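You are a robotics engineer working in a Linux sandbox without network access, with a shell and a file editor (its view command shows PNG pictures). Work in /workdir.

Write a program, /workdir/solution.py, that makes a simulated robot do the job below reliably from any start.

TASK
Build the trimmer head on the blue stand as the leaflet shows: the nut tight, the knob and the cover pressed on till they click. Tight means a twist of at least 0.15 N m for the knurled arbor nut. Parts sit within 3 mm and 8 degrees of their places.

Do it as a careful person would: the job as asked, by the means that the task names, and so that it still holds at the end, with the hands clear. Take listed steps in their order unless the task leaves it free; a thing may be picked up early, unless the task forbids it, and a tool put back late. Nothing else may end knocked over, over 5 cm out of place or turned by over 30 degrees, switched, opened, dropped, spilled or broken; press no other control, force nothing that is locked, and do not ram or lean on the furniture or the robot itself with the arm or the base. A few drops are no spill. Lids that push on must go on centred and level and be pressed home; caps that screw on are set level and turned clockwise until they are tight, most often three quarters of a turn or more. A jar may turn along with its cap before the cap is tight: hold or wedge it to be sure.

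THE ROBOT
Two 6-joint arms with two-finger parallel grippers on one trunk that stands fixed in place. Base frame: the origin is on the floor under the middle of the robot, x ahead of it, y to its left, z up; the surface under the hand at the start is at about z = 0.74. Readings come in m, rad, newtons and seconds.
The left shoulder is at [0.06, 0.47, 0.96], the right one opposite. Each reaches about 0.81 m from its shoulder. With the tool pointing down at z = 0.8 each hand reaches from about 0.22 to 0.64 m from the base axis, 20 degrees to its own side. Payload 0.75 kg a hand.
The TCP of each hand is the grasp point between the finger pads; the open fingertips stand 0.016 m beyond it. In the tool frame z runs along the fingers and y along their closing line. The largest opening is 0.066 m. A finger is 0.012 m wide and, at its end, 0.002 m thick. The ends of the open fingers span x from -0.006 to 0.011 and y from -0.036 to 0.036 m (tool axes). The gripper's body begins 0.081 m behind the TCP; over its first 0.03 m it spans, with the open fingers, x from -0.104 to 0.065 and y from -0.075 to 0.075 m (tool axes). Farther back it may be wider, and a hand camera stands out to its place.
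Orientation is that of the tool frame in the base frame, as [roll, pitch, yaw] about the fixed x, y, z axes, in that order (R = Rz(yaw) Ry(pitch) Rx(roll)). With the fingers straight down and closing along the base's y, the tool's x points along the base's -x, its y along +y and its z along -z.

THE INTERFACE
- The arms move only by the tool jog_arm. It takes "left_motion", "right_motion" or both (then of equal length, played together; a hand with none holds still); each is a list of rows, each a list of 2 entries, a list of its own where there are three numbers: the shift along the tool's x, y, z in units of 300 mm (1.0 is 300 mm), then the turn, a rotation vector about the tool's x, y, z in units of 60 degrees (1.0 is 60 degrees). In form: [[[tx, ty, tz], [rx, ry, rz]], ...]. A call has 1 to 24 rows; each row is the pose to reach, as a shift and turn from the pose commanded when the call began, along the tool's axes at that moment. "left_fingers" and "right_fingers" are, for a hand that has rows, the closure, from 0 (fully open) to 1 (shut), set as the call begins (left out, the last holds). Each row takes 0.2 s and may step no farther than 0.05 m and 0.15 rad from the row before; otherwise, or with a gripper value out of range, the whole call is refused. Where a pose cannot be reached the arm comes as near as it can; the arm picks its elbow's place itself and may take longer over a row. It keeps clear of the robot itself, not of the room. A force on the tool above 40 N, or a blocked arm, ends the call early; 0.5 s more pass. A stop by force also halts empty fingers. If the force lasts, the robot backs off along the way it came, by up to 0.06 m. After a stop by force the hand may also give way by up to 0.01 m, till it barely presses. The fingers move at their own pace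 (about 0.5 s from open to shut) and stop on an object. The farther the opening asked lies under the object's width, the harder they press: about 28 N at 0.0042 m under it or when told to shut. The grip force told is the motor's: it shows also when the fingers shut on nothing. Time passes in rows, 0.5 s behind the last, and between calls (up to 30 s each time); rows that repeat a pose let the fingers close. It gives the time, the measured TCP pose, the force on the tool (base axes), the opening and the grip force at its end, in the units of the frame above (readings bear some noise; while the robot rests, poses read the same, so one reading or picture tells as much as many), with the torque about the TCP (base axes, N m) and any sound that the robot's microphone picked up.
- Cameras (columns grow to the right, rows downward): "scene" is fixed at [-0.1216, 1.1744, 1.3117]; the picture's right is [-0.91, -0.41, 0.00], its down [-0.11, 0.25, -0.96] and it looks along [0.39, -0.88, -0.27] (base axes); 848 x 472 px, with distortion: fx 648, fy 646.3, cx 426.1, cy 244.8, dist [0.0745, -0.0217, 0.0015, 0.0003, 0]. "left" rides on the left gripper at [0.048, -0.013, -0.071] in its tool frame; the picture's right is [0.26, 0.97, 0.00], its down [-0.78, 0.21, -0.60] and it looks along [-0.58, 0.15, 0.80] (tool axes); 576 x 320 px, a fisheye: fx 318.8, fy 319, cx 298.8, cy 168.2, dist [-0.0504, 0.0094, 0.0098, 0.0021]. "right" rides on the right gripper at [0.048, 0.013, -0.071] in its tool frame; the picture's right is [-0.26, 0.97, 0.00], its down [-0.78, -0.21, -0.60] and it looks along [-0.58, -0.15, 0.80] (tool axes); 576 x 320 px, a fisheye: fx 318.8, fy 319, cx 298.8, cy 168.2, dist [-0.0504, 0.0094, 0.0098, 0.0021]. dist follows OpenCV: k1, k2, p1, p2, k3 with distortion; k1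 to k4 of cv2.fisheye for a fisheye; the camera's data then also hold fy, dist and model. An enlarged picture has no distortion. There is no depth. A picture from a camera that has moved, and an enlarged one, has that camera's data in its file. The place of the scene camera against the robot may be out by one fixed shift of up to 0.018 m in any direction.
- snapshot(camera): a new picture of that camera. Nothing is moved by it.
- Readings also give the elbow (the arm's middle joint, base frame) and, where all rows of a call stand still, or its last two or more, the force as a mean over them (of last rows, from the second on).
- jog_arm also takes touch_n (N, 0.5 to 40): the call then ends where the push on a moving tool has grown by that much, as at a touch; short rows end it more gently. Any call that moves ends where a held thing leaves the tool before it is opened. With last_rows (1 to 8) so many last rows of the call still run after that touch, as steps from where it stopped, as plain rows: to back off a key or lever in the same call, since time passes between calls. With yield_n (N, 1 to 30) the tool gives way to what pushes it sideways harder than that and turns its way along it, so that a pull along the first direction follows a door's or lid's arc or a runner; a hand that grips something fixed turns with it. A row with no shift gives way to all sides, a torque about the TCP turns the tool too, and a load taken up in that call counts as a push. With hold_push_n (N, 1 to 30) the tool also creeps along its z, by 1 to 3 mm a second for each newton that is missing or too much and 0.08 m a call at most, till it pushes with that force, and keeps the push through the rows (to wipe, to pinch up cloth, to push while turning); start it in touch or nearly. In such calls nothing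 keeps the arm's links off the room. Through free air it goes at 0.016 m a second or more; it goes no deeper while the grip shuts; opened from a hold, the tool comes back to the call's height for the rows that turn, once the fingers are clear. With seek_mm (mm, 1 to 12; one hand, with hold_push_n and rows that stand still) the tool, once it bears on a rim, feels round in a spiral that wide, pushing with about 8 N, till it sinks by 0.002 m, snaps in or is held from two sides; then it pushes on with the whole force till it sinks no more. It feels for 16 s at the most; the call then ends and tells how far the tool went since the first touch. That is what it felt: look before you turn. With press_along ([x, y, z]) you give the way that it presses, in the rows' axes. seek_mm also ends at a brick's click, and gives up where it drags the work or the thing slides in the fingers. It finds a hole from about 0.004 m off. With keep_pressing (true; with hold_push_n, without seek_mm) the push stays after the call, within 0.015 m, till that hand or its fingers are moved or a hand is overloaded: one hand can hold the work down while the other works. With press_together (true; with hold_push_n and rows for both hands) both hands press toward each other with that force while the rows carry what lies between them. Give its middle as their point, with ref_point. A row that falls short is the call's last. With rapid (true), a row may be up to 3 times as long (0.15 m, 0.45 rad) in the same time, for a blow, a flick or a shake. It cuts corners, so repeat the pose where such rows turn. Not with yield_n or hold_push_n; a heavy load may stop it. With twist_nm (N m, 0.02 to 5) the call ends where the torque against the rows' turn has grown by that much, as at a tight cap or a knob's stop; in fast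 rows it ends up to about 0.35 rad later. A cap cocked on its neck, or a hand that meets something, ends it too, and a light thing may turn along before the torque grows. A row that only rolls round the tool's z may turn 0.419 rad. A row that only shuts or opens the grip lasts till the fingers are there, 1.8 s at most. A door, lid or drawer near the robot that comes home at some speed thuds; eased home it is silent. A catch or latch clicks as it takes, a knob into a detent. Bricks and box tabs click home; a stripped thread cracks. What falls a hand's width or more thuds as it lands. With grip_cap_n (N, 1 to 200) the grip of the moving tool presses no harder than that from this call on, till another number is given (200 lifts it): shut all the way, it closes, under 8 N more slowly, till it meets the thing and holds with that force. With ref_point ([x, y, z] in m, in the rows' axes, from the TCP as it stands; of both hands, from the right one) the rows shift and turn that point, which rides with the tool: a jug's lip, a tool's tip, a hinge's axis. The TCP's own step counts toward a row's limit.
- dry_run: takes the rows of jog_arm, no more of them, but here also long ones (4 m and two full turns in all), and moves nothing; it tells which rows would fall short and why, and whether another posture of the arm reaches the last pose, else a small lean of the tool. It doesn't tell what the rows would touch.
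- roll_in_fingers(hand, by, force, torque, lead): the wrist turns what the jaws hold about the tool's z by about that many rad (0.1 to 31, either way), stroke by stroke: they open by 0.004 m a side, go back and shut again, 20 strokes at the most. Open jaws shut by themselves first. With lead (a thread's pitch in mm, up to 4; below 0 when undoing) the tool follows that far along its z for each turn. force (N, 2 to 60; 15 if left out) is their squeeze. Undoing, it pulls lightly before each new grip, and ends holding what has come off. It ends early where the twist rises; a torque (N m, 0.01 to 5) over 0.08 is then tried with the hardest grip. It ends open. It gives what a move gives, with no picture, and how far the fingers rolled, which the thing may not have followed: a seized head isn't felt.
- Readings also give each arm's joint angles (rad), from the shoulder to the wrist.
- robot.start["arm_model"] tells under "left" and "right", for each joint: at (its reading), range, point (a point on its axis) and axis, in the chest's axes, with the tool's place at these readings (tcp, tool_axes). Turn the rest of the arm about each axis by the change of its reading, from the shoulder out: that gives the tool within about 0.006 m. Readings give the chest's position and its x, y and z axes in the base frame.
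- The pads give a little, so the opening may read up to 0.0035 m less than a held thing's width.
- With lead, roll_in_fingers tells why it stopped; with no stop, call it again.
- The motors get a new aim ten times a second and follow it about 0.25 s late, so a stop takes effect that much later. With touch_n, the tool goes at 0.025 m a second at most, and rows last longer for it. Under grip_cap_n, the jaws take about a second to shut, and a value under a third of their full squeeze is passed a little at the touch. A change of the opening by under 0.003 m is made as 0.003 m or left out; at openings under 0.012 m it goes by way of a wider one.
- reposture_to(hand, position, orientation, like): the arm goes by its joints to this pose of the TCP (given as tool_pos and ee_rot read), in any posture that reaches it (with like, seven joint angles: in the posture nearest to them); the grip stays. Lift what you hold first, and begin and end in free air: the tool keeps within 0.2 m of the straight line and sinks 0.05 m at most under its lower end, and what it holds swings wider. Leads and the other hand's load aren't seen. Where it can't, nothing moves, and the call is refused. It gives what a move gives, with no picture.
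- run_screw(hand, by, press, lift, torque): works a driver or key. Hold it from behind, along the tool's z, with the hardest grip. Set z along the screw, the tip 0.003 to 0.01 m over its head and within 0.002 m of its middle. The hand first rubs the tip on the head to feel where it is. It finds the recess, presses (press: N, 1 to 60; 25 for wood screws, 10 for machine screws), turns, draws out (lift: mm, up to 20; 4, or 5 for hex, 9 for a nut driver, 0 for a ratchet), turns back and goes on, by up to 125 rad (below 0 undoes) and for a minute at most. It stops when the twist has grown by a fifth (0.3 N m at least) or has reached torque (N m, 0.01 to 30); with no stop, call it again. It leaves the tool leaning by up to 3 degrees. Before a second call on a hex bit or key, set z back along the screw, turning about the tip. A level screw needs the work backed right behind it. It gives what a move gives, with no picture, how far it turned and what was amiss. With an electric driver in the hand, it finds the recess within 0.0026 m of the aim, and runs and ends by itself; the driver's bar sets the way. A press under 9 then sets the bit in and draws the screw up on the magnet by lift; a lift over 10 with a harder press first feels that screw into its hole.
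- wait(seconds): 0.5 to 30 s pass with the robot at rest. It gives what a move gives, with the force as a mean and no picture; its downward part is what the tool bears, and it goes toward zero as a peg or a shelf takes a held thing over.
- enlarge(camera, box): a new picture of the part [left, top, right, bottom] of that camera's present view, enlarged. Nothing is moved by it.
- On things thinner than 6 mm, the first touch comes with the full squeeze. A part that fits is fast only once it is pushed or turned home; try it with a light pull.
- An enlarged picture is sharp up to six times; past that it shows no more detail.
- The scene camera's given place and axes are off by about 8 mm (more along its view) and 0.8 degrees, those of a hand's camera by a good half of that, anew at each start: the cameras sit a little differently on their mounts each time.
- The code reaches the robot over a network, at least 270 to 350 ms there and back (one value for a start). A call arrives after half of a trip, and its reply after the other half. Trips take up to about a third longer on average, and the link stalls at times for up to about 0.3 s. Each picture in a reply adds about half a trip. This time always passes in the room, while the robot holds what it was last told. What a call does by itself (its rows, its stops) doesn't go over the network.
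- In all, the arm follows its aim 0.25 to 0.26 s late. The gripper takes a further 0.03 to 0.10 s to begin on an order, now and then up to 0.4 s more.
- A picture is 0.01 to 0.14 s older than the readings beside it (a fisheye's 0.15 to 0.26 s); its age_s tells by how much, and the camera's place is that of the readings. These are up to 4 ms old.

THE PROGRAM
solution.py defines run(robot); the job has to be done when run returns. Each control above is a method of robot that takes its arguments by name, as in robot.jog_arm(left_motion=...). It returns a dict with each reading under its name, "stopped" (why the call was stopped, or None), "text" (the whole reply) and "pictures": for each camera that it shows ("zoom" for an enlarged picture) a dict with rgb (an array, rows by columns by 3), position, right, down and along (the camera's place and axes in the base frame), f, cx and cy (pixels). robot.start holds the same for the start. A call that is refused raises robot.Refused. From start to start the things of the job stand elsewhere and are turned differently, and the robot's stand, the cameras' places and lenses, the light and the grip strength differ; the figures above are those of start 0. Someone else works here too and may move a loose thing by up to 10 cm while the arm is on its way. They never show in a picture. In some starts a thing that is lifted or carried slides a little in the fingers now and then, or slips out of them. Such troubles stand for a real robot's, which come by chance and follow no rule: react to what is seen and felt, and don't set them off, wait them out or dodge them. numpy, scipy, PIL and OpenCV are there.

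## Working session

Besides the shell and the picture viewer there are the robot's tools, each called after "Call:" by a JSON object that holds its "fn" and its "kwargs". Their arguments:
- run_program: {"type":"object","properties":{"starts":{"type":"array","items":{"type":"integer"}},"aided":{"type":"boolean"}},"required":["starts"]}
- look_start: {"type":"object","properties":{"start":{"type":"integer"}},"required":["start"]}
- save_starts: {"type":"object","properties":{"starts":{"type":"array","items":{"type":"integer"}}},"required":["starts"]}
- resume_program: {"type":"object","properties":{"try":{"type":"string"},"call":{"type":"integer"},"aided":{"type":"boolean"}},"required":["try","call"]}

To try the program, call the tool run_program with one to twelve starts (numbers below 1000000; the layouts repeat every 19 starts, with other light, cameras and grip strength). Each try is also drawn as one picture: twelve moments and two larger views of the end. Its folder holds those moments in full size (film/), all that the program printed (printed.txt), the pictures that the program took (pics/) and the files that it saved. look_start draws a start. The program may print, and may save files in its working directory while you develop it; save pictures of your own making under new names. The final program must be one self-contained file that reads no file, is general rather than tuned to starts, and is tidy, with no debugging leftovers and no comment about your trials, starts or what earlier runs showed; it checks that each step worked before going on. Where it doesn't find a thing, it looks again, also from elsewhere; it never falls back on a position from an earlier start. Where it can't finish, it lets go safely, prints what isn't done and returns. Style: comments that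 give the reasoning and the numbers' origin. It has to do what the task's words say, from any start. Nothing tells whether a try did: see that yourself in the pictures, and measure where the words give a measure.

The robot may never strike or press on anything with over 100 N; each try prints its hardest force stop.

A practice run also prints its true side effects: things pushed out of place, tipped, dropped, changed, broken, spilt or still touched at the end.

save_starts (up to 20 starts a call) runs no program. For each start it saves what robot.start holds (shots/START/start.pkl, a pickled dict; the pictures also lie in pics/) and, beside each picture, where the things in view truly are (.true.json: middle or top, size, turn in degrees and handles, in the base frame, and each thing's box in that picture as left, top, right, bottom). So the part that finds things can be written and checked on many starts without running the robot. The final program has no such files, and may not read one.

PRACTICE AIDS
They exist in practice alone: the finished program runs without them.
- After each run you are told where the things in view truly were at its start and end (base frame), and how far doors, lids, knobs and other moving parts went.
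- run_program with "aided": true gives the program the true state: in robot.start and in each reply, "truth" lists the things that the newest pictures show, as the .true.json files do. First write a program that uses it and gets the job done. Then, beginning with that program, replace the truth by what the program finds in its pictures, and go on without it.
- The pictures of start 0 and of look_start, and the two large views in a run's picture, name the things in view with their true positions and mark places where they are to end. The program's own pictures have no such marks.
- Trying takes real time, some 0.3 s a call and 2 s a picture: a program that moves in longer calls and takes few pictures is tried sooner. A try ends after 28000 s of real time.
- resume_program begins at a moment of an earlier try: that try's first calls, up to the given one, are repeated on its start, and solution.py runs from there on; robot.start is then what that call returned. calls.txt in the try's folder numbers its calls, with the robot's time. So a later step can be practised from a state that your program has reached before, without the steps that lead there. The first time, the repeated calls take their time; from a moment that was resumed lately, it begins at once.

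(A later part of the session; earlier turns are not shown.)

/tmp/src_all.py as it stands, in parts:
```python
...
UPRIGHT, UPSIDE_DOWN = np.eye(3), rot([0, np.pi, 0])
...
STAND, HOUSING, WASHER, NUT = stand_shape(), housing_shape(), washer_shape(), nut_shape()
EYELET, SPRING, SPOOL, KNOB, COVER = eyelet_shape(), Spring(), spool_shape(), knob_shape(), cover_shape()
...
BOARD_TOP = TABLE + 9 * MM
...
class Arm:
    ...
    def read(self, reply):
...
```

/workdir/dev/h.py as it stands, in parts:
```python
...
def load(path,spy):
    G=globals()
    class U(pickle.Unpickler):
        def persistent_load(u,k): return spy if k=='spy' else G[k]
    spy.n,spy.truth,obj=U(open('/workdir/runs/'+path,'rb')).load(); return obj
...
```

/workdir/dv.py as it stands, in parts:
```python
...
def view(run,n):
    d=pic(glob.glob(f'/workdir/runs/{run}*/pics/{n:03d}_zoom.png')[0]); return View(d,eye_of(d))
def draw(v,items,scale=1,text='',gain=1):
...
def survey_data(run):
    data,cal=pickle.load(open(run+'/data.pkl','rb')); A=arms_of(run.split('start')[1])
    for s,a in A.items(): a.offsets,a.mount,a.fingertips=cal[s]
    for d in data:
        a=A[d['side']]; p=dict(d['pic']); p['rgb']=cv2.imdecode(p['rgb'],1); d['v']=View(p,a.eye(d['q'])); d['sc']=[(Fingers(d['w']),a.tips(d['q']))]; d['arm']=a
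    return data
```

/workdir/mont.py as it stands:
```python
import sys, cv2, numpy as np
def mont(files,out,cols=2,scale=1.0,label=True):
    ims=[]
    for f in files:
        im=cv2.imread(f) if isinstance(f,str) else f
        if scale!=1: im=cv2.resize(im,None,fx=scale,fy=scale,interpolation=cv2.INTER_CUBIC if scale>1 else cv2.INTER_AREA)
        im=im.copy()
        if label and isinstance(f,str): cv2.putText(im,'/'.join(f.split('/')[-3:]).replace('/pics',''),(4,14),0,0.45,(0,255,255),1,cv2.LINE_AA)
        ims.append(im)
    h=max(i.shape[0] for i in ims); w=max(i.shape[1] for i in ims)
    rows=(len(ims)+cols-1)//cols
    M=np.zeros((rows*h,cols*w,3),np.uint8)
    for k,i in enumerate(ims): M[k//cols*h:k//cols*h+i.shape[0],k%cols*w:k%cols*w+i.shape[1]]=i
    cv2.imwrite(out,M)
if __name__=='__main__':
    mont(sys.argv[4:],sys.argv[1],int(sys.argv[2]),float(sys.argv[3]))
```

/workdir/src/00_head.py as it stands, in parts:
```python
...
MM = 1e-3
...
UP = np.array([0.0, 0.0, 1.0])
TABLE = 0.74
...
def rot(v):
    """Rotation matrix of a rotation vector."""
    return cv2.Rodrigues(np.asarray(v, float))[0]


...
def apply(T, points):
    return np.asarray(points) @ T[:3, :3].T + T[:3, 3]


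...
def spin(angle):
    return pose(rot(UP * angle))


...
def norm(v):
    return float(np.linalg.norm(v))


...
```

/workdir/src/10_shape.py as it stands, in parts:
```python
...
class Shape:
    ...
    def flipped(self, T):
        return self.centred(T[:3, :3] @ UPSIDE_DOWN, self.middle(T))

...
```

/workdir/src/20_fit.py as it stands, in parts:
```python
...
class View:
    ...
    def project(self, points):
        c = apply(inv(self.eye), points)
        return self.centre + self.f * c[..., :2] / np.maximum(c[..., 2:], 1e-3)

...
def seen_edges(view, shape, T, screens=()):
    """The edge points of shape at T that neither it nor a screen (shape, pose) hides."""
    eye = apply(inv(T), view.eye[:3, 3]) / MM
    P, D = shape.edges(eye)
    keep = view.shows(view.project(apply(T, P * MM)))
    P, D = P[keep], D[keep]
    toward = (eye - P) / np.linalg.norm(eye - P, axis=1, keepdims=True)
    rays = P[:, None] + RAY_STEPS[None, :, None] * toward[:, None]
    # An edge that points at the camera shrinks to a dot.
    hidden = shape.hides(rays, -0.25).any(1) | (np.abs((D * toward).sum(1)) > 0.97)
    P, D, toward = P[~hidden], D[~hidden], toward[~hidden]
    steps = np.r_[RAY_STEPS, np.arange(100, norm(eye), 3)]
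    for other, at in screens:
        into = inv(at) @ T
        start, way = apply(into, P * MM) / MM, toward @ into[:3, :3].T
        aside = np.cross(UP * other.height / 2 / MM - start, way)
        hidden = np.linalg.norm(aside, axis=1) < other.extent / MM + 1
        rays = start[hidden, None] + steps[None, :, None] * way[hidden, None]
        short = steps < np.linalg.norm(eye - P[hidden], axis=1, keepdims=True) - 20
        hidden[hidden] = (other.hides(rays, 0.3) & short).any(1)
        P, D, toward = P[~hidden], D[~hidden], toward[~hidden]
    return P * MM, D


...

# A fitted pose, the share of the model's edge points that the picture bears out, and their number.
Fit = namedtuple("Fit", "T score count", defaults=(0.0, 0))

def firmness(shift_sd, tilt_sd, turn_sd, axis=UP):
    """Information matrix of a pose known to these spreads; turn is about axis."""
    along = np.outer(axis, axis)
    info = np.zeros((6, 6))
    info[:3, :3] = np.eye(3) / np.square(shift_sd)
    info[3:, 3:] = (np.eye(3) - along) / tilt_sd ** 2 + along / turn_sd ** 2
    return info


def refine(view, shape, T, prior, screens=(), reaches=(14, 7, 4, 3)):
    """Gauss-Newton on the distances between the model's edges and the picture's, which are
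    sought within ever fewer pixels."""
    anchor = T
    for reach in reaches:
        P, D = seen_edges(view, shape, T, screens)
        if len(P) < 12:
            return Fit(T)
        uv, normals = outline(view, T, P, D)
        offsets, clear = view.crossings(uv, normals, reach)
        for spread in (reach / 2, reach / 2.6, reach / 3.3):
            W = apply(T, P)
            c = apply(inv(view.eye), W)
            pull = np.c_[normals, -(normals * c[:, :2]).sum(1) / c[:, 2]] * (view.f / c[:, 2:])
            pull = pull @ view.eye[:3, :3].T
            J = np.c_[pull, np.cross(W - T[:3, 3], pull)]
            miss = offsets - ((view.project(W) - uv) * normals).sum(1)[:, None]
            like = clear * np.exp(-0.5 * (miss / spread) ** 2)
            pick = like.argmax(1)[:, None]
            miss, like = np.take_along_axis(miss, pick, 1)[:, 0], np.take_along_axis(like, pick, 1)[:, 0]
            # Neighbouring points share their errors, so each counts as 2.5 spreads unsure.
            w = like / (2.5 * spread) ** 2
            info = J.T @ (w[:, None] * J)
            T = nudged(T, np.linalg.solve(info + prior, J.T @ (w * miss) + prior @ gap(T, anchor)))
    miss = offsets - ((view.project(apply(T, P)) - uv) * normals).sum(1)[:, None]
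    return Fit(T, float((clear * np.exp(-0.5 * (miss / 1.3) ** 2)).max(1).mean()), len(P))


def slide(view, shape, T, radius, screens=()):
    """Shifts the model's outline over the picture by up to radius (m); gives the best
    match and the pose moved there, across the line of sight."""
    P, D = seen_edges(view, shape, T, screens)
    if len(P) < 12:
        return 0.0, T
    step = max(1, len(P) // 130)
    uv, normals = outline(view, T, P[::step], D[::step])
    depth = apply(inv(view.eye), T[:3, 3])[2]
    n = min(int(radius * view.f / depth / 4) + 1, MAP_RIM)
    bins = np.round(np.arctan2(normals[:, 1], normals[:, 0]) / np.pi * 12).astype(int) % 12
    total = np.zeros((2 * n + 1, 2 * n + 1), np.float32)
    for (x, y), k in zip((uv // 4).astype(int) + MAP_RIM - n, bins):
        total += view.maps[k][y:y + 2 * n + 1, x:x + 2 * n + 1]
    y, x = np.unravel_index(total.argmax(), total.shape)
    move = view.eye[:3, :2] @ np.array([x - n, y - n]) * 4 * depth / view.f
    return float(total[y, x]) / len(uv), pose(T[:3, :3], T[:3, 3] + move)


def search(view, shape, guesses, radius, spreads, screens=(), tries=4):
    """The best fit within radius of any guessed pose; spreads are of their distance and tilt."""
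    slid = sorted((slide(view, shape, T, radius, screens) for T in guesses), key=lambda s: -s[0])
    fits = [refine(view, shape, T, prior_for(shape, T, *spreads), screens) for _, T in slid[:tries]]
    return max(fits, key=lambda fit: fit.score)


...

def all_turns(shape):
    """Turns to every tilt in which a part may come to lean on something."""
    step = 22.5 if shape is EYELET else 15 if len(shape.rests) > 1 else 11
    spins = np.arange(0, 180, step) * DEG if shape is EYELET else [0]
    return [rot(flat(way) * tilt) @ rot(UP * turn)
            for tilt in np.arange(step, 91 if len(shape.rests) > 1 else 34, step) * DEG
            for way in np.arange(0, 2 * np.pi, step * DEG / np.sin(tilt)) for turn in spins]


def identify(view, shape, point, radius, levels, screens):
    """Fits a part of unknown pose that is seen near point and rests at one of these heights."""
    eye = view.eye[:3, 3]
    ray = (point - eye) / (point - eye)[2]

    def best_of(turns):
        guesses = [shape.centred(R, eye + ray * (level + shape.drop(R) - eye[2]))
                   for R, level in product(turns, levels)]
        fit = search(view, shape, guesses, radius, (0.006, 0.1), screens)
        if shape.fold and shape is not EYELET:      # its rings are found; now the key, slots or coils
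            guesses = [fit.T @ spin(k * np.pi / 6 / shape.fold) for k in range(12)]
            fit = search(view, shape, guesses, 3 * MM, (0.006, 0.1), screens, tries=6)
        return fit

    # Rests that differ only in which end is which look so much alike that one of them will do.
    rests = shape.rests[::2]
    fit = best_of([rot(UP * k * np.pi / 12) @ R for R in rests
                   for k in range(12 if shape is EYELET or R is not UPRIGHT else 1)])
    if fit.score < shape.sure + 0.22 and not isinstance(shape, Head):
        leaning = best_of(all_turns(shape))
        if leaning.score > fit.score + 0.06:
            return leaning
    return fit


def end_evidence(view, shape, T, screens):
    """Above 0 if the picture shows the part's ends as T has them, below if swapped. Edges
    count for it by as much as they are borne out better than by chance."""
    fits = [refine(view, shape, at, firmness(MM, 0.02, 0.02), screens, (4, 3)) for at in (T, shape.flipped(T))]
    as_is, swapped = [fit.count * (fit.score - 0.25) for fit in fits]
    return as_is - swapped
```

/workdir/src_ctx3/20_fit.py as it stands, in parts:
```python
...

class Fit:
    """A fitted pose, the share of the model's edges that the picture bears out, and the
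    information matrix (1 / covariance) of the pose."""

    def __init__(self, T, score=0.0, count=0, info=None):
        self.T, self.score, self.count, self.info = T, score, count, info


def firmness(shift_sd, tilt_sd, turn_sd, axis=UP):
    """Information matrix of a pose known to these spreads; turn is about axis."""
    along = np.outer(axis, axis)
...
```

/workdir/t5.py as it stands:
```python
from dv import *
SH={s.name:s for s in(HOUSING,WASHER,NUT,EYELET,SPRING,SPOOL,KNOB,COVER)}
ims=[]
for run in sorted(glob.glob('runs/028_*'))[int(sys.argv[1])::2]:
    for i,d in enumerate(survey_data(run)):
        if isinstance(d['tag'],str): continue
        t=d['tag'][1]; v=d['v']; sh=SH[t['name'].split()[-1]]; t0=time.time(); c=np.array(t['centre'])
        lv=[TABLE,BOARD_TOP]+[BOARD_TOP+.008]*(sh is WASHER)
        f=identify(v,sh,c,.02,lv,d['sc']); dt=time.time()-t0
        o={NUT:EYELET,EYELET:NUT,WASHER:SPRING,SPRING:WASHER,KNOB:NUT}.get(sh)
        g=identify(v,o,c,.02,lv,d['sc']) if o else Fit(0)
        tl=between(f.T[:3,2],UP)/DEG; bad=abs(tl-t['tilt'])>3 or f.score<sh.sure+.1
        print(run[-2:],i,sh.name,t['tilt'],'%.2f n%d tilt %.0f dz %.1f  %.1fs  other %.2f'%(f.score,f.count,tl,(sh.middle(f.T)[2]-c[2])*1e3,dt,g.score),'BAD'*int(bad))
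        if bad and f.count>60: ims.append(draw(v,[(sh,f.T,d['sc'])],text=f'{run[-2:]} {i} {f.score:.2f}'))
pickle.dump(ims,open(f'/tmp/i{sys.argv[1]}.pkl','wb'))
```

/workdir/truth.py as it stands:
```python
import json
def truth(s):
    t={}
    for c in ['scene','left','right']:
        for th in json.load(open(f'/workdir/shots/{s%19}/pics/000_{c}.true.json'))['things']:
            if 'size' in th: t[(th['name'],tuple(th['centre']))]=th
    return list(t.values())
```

View /workdir/v/a.png

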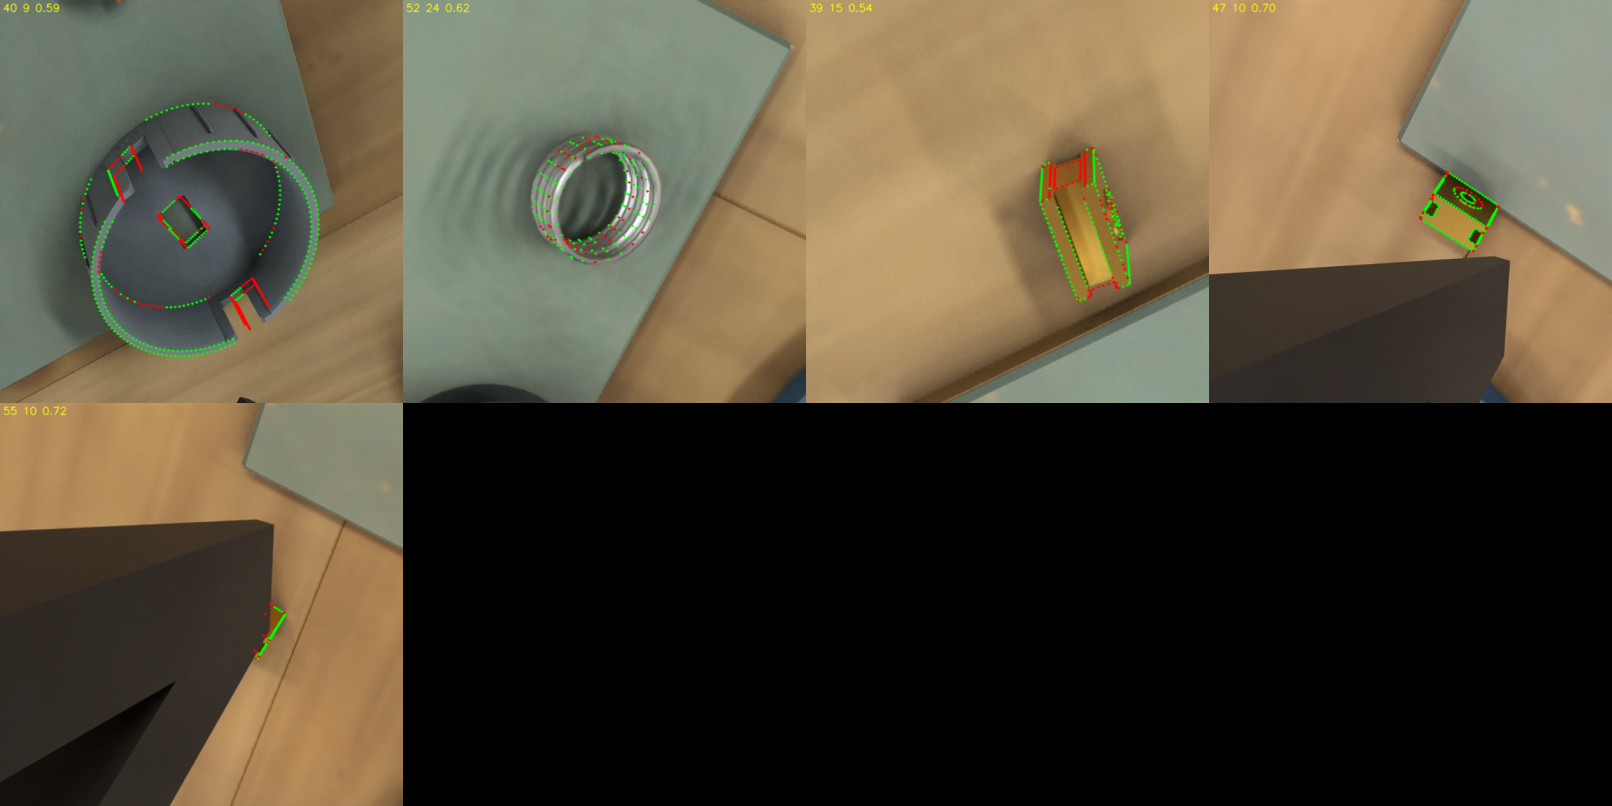

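```bash
cd /workdir && python3 - <<'E'
p='/workdir/src/20_fit.py'; s=open(p).read()
a=s.index('# A fitted pose, the share'); b=s.index('def firmness')
s=s[:a]+'''class Fit:
    """A fitted pose, and how well the picture bears out each visible edge point (0 to 1)."""

    def __init__(self, T, support=()):
        self.T, self.count = T, len(support)
        self.score = float(np.sum(support)) / (self.count + 15)     # a few points prove little
        self.evidence = float(np.sum(support)) - 0.25 * self.count  # what is beyond chance


'''+s[b:]
s=s.replace("return Fit(T, float((clear * np.exp(-0.5 * (miss / 1.3) ** 2)).max(1).mean()), len(P))","return Fit(T, (clear * np.exp(-0.5 * (miss / 1.3) ** 2)).max(1))")
s=s.replace("step = max(1, len(P) // 130)","step = max(1, len(P) // 250)")
s=s.replace("return float(total[y, x]) / len(uv),","return float(total[y, x]) / (len(uv) + 15),")
s=s.replace('''guesses = [fit.T @ spin(k * np.pi / 6 / shape.fold) for k in range(12)]''','''guesses = [fit.T @ spin(k * np.pi / 18 / shape.fold) for k in range(36)]''')
a=s.index('    # Rests that differ only'); b=s.index('    if fit.score < shape.sure + 0.22')
s=s[:a]+'''    fit = best_of(resting_turns(shape))
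'''+s[b:]
s=s.replace('''def all_turns(shape):''','''def resting_turns(shape):
    """Turns to every way in which a part may rest on a flat top. Rests that differ only in
    which end is which look so much alike that one of them will do."""
    spins = np.arange(6) * np.pi / 3 if shape is SPRING else [0]
    return [rot(UP * k * np.pi / 12) @ R @ rot(UP * turn) for R in shape.rests[::2] for turn in spins
            for k in range(12 if shape is EYELET or R is not UPRIGHT else 1)]


def leaning_turns(shape):''').replace('best_of(all_turns(shape))','best_of(leaning_turns(shape))')
s=s.replace("fit = search(view, shape, guesses, radius, (0.006, 0.1), screens)","fit = search(view, shape, guesses, radius, (0.004, 0.1), screens, tries=6)").replace("3 * MM, (0.006, 0.1), screens, tries=6)","3 * MM, (0.004, 0.1), screens)")
a=s.index('    """Above 0 if the picture')
s=s[:a]+'''    """Above 0 if the picture shows the part's ends as T has them, below 0 if swapped."""
    as_is, swapped = [refine(view, shape, at, firmness(MM, 0.02, 0.02), screens, (4, 3))
                      for at in (T, shape.flipped(T))]
    return as_is.evidence - swapped.evidence

'''
open(p,'w').write(s)
E
sed -i 's/^        f=identify/        if not refine(v,sh,sh.centred(np.eye(3),c),firmness(1e-4,1e-3,1e-3),d["sc"],(3,)).count>100: continue\n        f=identify/' t5.py
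export OMP_NUM_THREADS=1 OPENBLAS_NUM_THREADS=1; (python3 t5.py 0 >/tmp/o0 2>&1 & python3 t5.py 1 > /tmp/o1 2>&1; wait); cat /tmp/o0 /tmp/o1 | awk '{print $3,$5,$10,$13,$14}' | sort | awk '{a[$1]=a[$1]" "$2"/"$4"/"$3} END{for(k in a)print k,a[k]}' | sed 's,/0.00/,/,g'; grep -h -e BAD -e Error /tmp/o0 /tmp/o1
```

```text
washer  0.70/0.19/1.6 0.70/0.15/1.9 0.73/0.20/-0.7 0.75/0.12/1.8 0.81/0.23/-0.2 0.81/0.16/0.8
nut  0.71/0.44/0.1 0.74/0.42/3.8 0.78/0.32/-0.2 0.79/0.40/1.8 0.82/0.42/0.6 0.82/0.34/1.9 0.82/0.41/2.0 0.83/0.39/2.9 0.85/0.44/0.9
eyelet  0.51/0.31/0.1 0.58/0.55/0.4 0.62/0.55/-0.8 0.62/0.78/-3.7 0.63/0.59/-0.5 0.65/0.54/-0.2 0.66/0.58/-1.3 0.67/0.42/0.0 0.68/0.55/-0.4 0.70/0.45/-2.2 0.71/0.42/-3.1 0.72/0.56/-2.1 0.72/0.62/-3.3 0.73/0.57/0.8 0.75/0.42/-0.6 0.75/0.70/1.2 0.76/0.56/-2.0 0.76/0.62/-2.4 0.77/0.52/-1.0 0.79/0.59/-1.1 0.79/0.53/-2.9
spool  0.70/-1.3 0.71/0.7 0.72/-0.5 0.72/0.4 0.73/0.8 0.75/-0.1 0.75/1.9 0.76/0.3 0.77/0.5 0.78/-0.2 0.79/0.7 0.79/1.0 0.80/-0.2 0.80/-0.4
knob  0.67/0.30/-0.0 0.67/0.33/-0.1 0.70/0.36/1.2 0.71/0.34/0.5 0.73/0.47/-0.4 0.77/0.72/0.1 0.77/0.32/0.8 0.78/0.44/0.7 0.78/0.30/0.8
spring  0.55/0.32/4.4 0.56/0.41/1.1 0.59/0.47/-2.7 0.62/0.39/1.1 0.63/0.51/-2.1 0.63/0.62/-8.2 0.65/0.36/-1.0 0.68/0.54/0.1
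cover  0.81/-0.3 0.81/-0.5 0.82/0.2 0.83/-0.4 0.83/-1.0 0.83/0.1 0.83/0.8 0.84/0.0 0.86/-0.6 0.86/0.2 0.87/-0.0 0.87/-0.3 0.87/-0.9 0.87/0.1 0.88/-0.1 0.90/-0.3
housing  0.62/-1.2 0.66/0.0 0.69/-0.0 0.73/0.5 0.75/-1.2 0.75/0.0 0.75/0.7 0.75/1.0 0.76/-0.8 0.77/-0.1 0.77/-0.3 0.77/-0.3 0.77/-0.7 0.77/-1.2 0.80/-0.6 0.80/-0.8 0.80/0.0
43 14 eyelet 90 0.58 n297 tilt 91 dz 0.4  4.0s  other 0.55 BAD
39 15 eyelet 90 0.51 n308 tilt 90 dz 0.1  3.6s  other 0.31 BAD
47 10 eyelet 0 0.66 n288 tilt 3 dz -1.3  4.1s  other 0.58 BAD
47 13 eyelet 90 0.62 n168 tilt 94 dz -3.7  3.3s  other 0.78 BAD
```

```bash
cd /workdir && cat > t6.py <<'E'
from dv import *
SH={s.name:s for s in(HOUSING,WASHER,NUT,EYELET,SPRING,SPOOL,KNOB,COVER)}
ims=[]
for run in sorted(glob.glob('runs/028_*')):
    for i,d in enumerate(survey_data(run)):
        if isinstance(d['tag'],str) or len(ims)>=8: continue
        t=d['tag'][1]; v=d['v']; sh=SH[t['name'].split()[-1]]; c=np.array(t['centre'])
        o={EYELET:NUT,SPRING:WASHER,KNOB:NUT}.get(sh)
        if not o: continue
        g=identify(v,o,c,.02,[TABLE,BOARD_TOP],d['sc'])
        if g.score>.55 and g.count>50: ims.append(draw(v,[(o,g.T,d['sc'])],text=f'{run[-2:]} {i} {g.score:.2f} {g.count}'))
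mont(ims,'v/a.png',4,.7)
E
python3 t6.py
```

```text
(no output)
```

View /workdir/v/a.png

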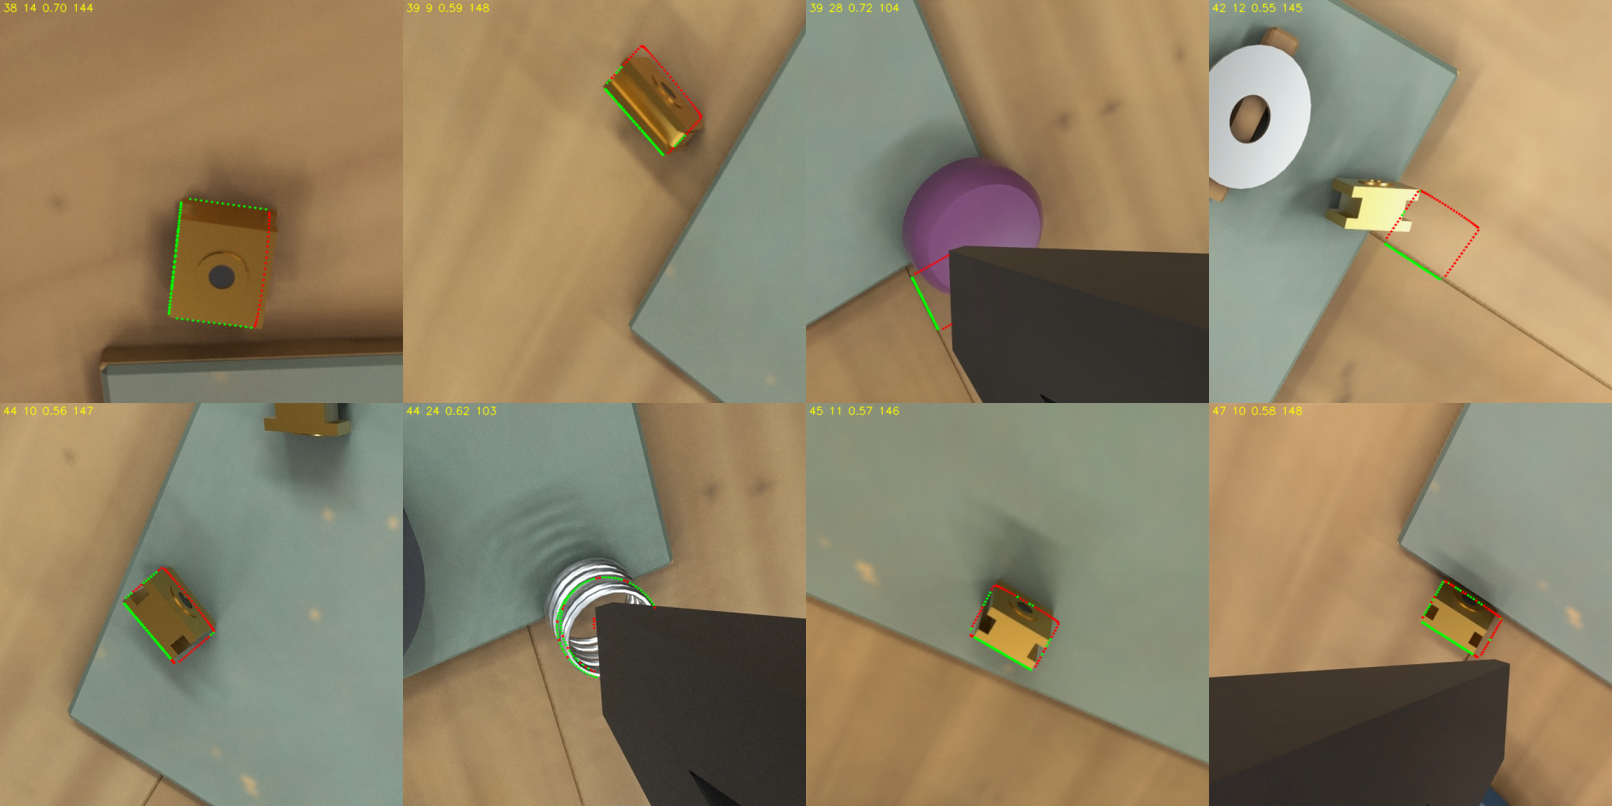

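```bash
cd /workdir && python3 - <<'E'
p='/workdir/src/20_fit.py'; s=open(p).read()
s=s.replace('''    P, D, toward = P[~hidden], D[~hidden], toward[~hidden]
    steps =''','''    P, D, toward = P[~hidden], D[~hidden], toward[~hidden]
    # A ring seen edge-on stacks many points on one line; points within 0.9 mm count once.
    cells = np.round(view.project(apply(T, P * MM)) * norm(eye) / view.f / 0.9)
    keep = np.sort(np.unique(cells @ [1, 1e4], return_index=True)[1])
    P, D, toward = P[keep], D[keep], toward[keep]
    steps =''')
s=s.replace("(self.count + 15) ","(self.count + 10) ").replace("(len(uv) + 15)","(len(uv) + 10)")
s=s.replace('''    # Rests that''','''    # Rests that''')
s=s.replace('''        if shape.fold and shape is not EYELET:      # its''','''        if shape is EYELET and end_evidence(view, shape, fit.T, screens) < 0:
            fit = refine(view, shape, shape.flipped(fit.T), firmness(0.002, 0.1, 0.1), screens, (4, 3))
        elif shape.fold and shape is not EYELET:    # its''')
open(p,'w').write(s)
E
export OMP_NUM_THREADS=1 OPENBLAS_NUM_THREADS=1; (python3 t5.py 0 >/tmp/o0 2>&1 & python3 t5.py 1 > /tmp/o1 2>&1; wait); cat /tmp/o0 /tmp/o1 | awk '{print $3,$5,$10,$13,$14}' | sort | awk '{a[$1]=a[$1]" "$2"/"$4"/"$3} END{for(k in a)print k,a[k]}' | sed 's,/0.00/,/,g' | grep -e nut -e eyel -e spring -e knob; grep -h -e BAD -e Error /tmp/o0 /tmp/o1
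```

```text
nut  0.74/0.38/0.1 0.77/0.32/4.2 0.81/0.24/-0.1 0.82/0.33/0.9 0.84/0.27/0.7 0.84/0.32/1.6 0.85/0.33/1.5 0.85/0.35/3.4 0.89/0.34/0.9
eyelet  0.62/0.65/-2.7 0.62/0.48/0.8 0.64/0.47/-0.8 0.65/0.39/0.2 0.66/0.24/0.2 0.67/0.33/0.0 0.71/0.34/1.6 0.72/0.45/-2.2 0.72/0.48/-2.5 0.72/0.40/-3.1 0.72/0.54/-3.7 0.73/0.48/-0.7 0.74/0.63/0.9 0.74/0.43/1.3 0.75/0.29/-2.1 0.76/0.52/-3.2 0.77/0.32/-0.7 0.77/0.42/-2.0 0.80/0.46/-1.2 0.80/0.47/-2.8 0.81/0.38/-1.1
knob  0.68/0.33/-0.1 0.70/0.22/-0.0 0.72/0.28/0.5 0.73/0.25/1.3 0.75/0.41/-0.4 0.80/0.49/0.1 0.80/0.20/0.5 0.80/0.29/0.9 0.81/0.28/0.4
spring  0.56/0.41/1.5 0.59/0.53/0.9 0.62/0.48/-3.0 0.62/0.58/-9.7 0.63/0.42/1.1 0.65/0.50/-2.4 0.70/0.38/-0.8 0.71/0.54/0.3
47 10 eyelet 0 0.72 n172 tilt 3 dz -2.2  0.5s  other 0.45 BAD
```

```bash
cd /workdir && python3 - <<'E'
from dv import *
# stiffness check + stop texts
for r in ('027_start22','027_start27'):
    L=pickle.load(open(f'runs/{r}/log.pkl','rb'))
    tau=np.array([-J.T@np.r_[F,M] for s,aim,q,F,M,J,ok in L]); lead=np.array([aim-q for s,aim,q,*_ in L]); Q=np.array([l[2] for l in L])
    lev=.306*np.sin(Q[:,1])+.3*np.sin(Q[:,1]+Q[:,2]); lead[:,1]+=.038*lev; lead[:,2]+=.008
    K=np.array([66,185,290,70,250,20])
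    print(np.round((lead-tau/K)*1e3).astype(int).T); print([l[-1] for l in L].index(False) if False in [l[-1] for l in L] else '')
E
grep -rh "stopped in" runs/*/printed.txt | sed 's/.*stopped in/stopped in/' | sort | uniq | head; tail -3 runs/026_start10/calls.txt | cut -c1-300
```

```text
[[  1  11   7  -8  -6  -9   2  -8   6   6   2   1   4 -10 -12  -2 -13  -2  -7   9  -6]
 [  4   4  11  -3 -21 -19 -36 -34 -24 -25   1  -1  -6   5   7   8  12   5   8 -13  -6]
 [  4  -2  -2  -3   3   6  -5  -8  -5  -4  -3   0  -8   5   2   1   0  -3  -5   6   0]
 [  1   2   3  -1  -6   3  -9   0  -6   7   1   9  -3  -6  -1  -4 -10 -12  -8 -12   7]
 [ -3  -5  -4  -2  -5  -3  -1  -1   0  -7  -2  -3   5  -4   0  -7  -6  -6   2  -6   1]
 [ -3  -4   3  -6   1  -2   9  -5   2  -6  -4 -10   4   6  -1   5  11  12   2   6  -3]]

[[ -3  -5   0   0  -4 -13  -4   4   6  12  -2   3  -4  -9  -8 -19  -2  -6  -8   4  -8]
 [  7  -4   7  -3 -16 -19   1 -16 -22 -15  -4  -4 -13  -1   1   9  -2   2   4 -26 -14]
 [ -7  14   2  -6  -4   2   5  -3   3   0   2   2  -3   9   8  -2   4  -1  -1  15   1]
 [  2  -4  -1  -2   0  -3  -1  -9 -12 -17  -4   2   5  -5   0   0   6   6   1  -8   9]
 [  2 -13  -9   5  -6  -7  -1  -8 -12  -5  -4  -4   4  -3   4  -1  -8  -8  -3 -14   9]
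 [  0   1   3  -7   3   0   3  13  18  26   7   0   0   9   0   1   2  -4   0   3  -4]]
6
stopped in row 10 (left hand): the held thing left the tool; the commanded pose is now the measured one 304.0
stopped in row 3 (left hand): the held thing left the tool; the commanded pose is now the measured one
stopped in row 3 (right hand): the held thing left the tool; the commanded pose is now the measured one 
stopped in row 4 (left hand): the held thing left the tool; the commanded pose is now the measured one
stopped in row 4 (left hand): the held thing left the tool; the commanded pose is now the measured one']
240 476.4 s enlarge
241 482.4 s jog_arm
242 484.2 s jog_arm
```

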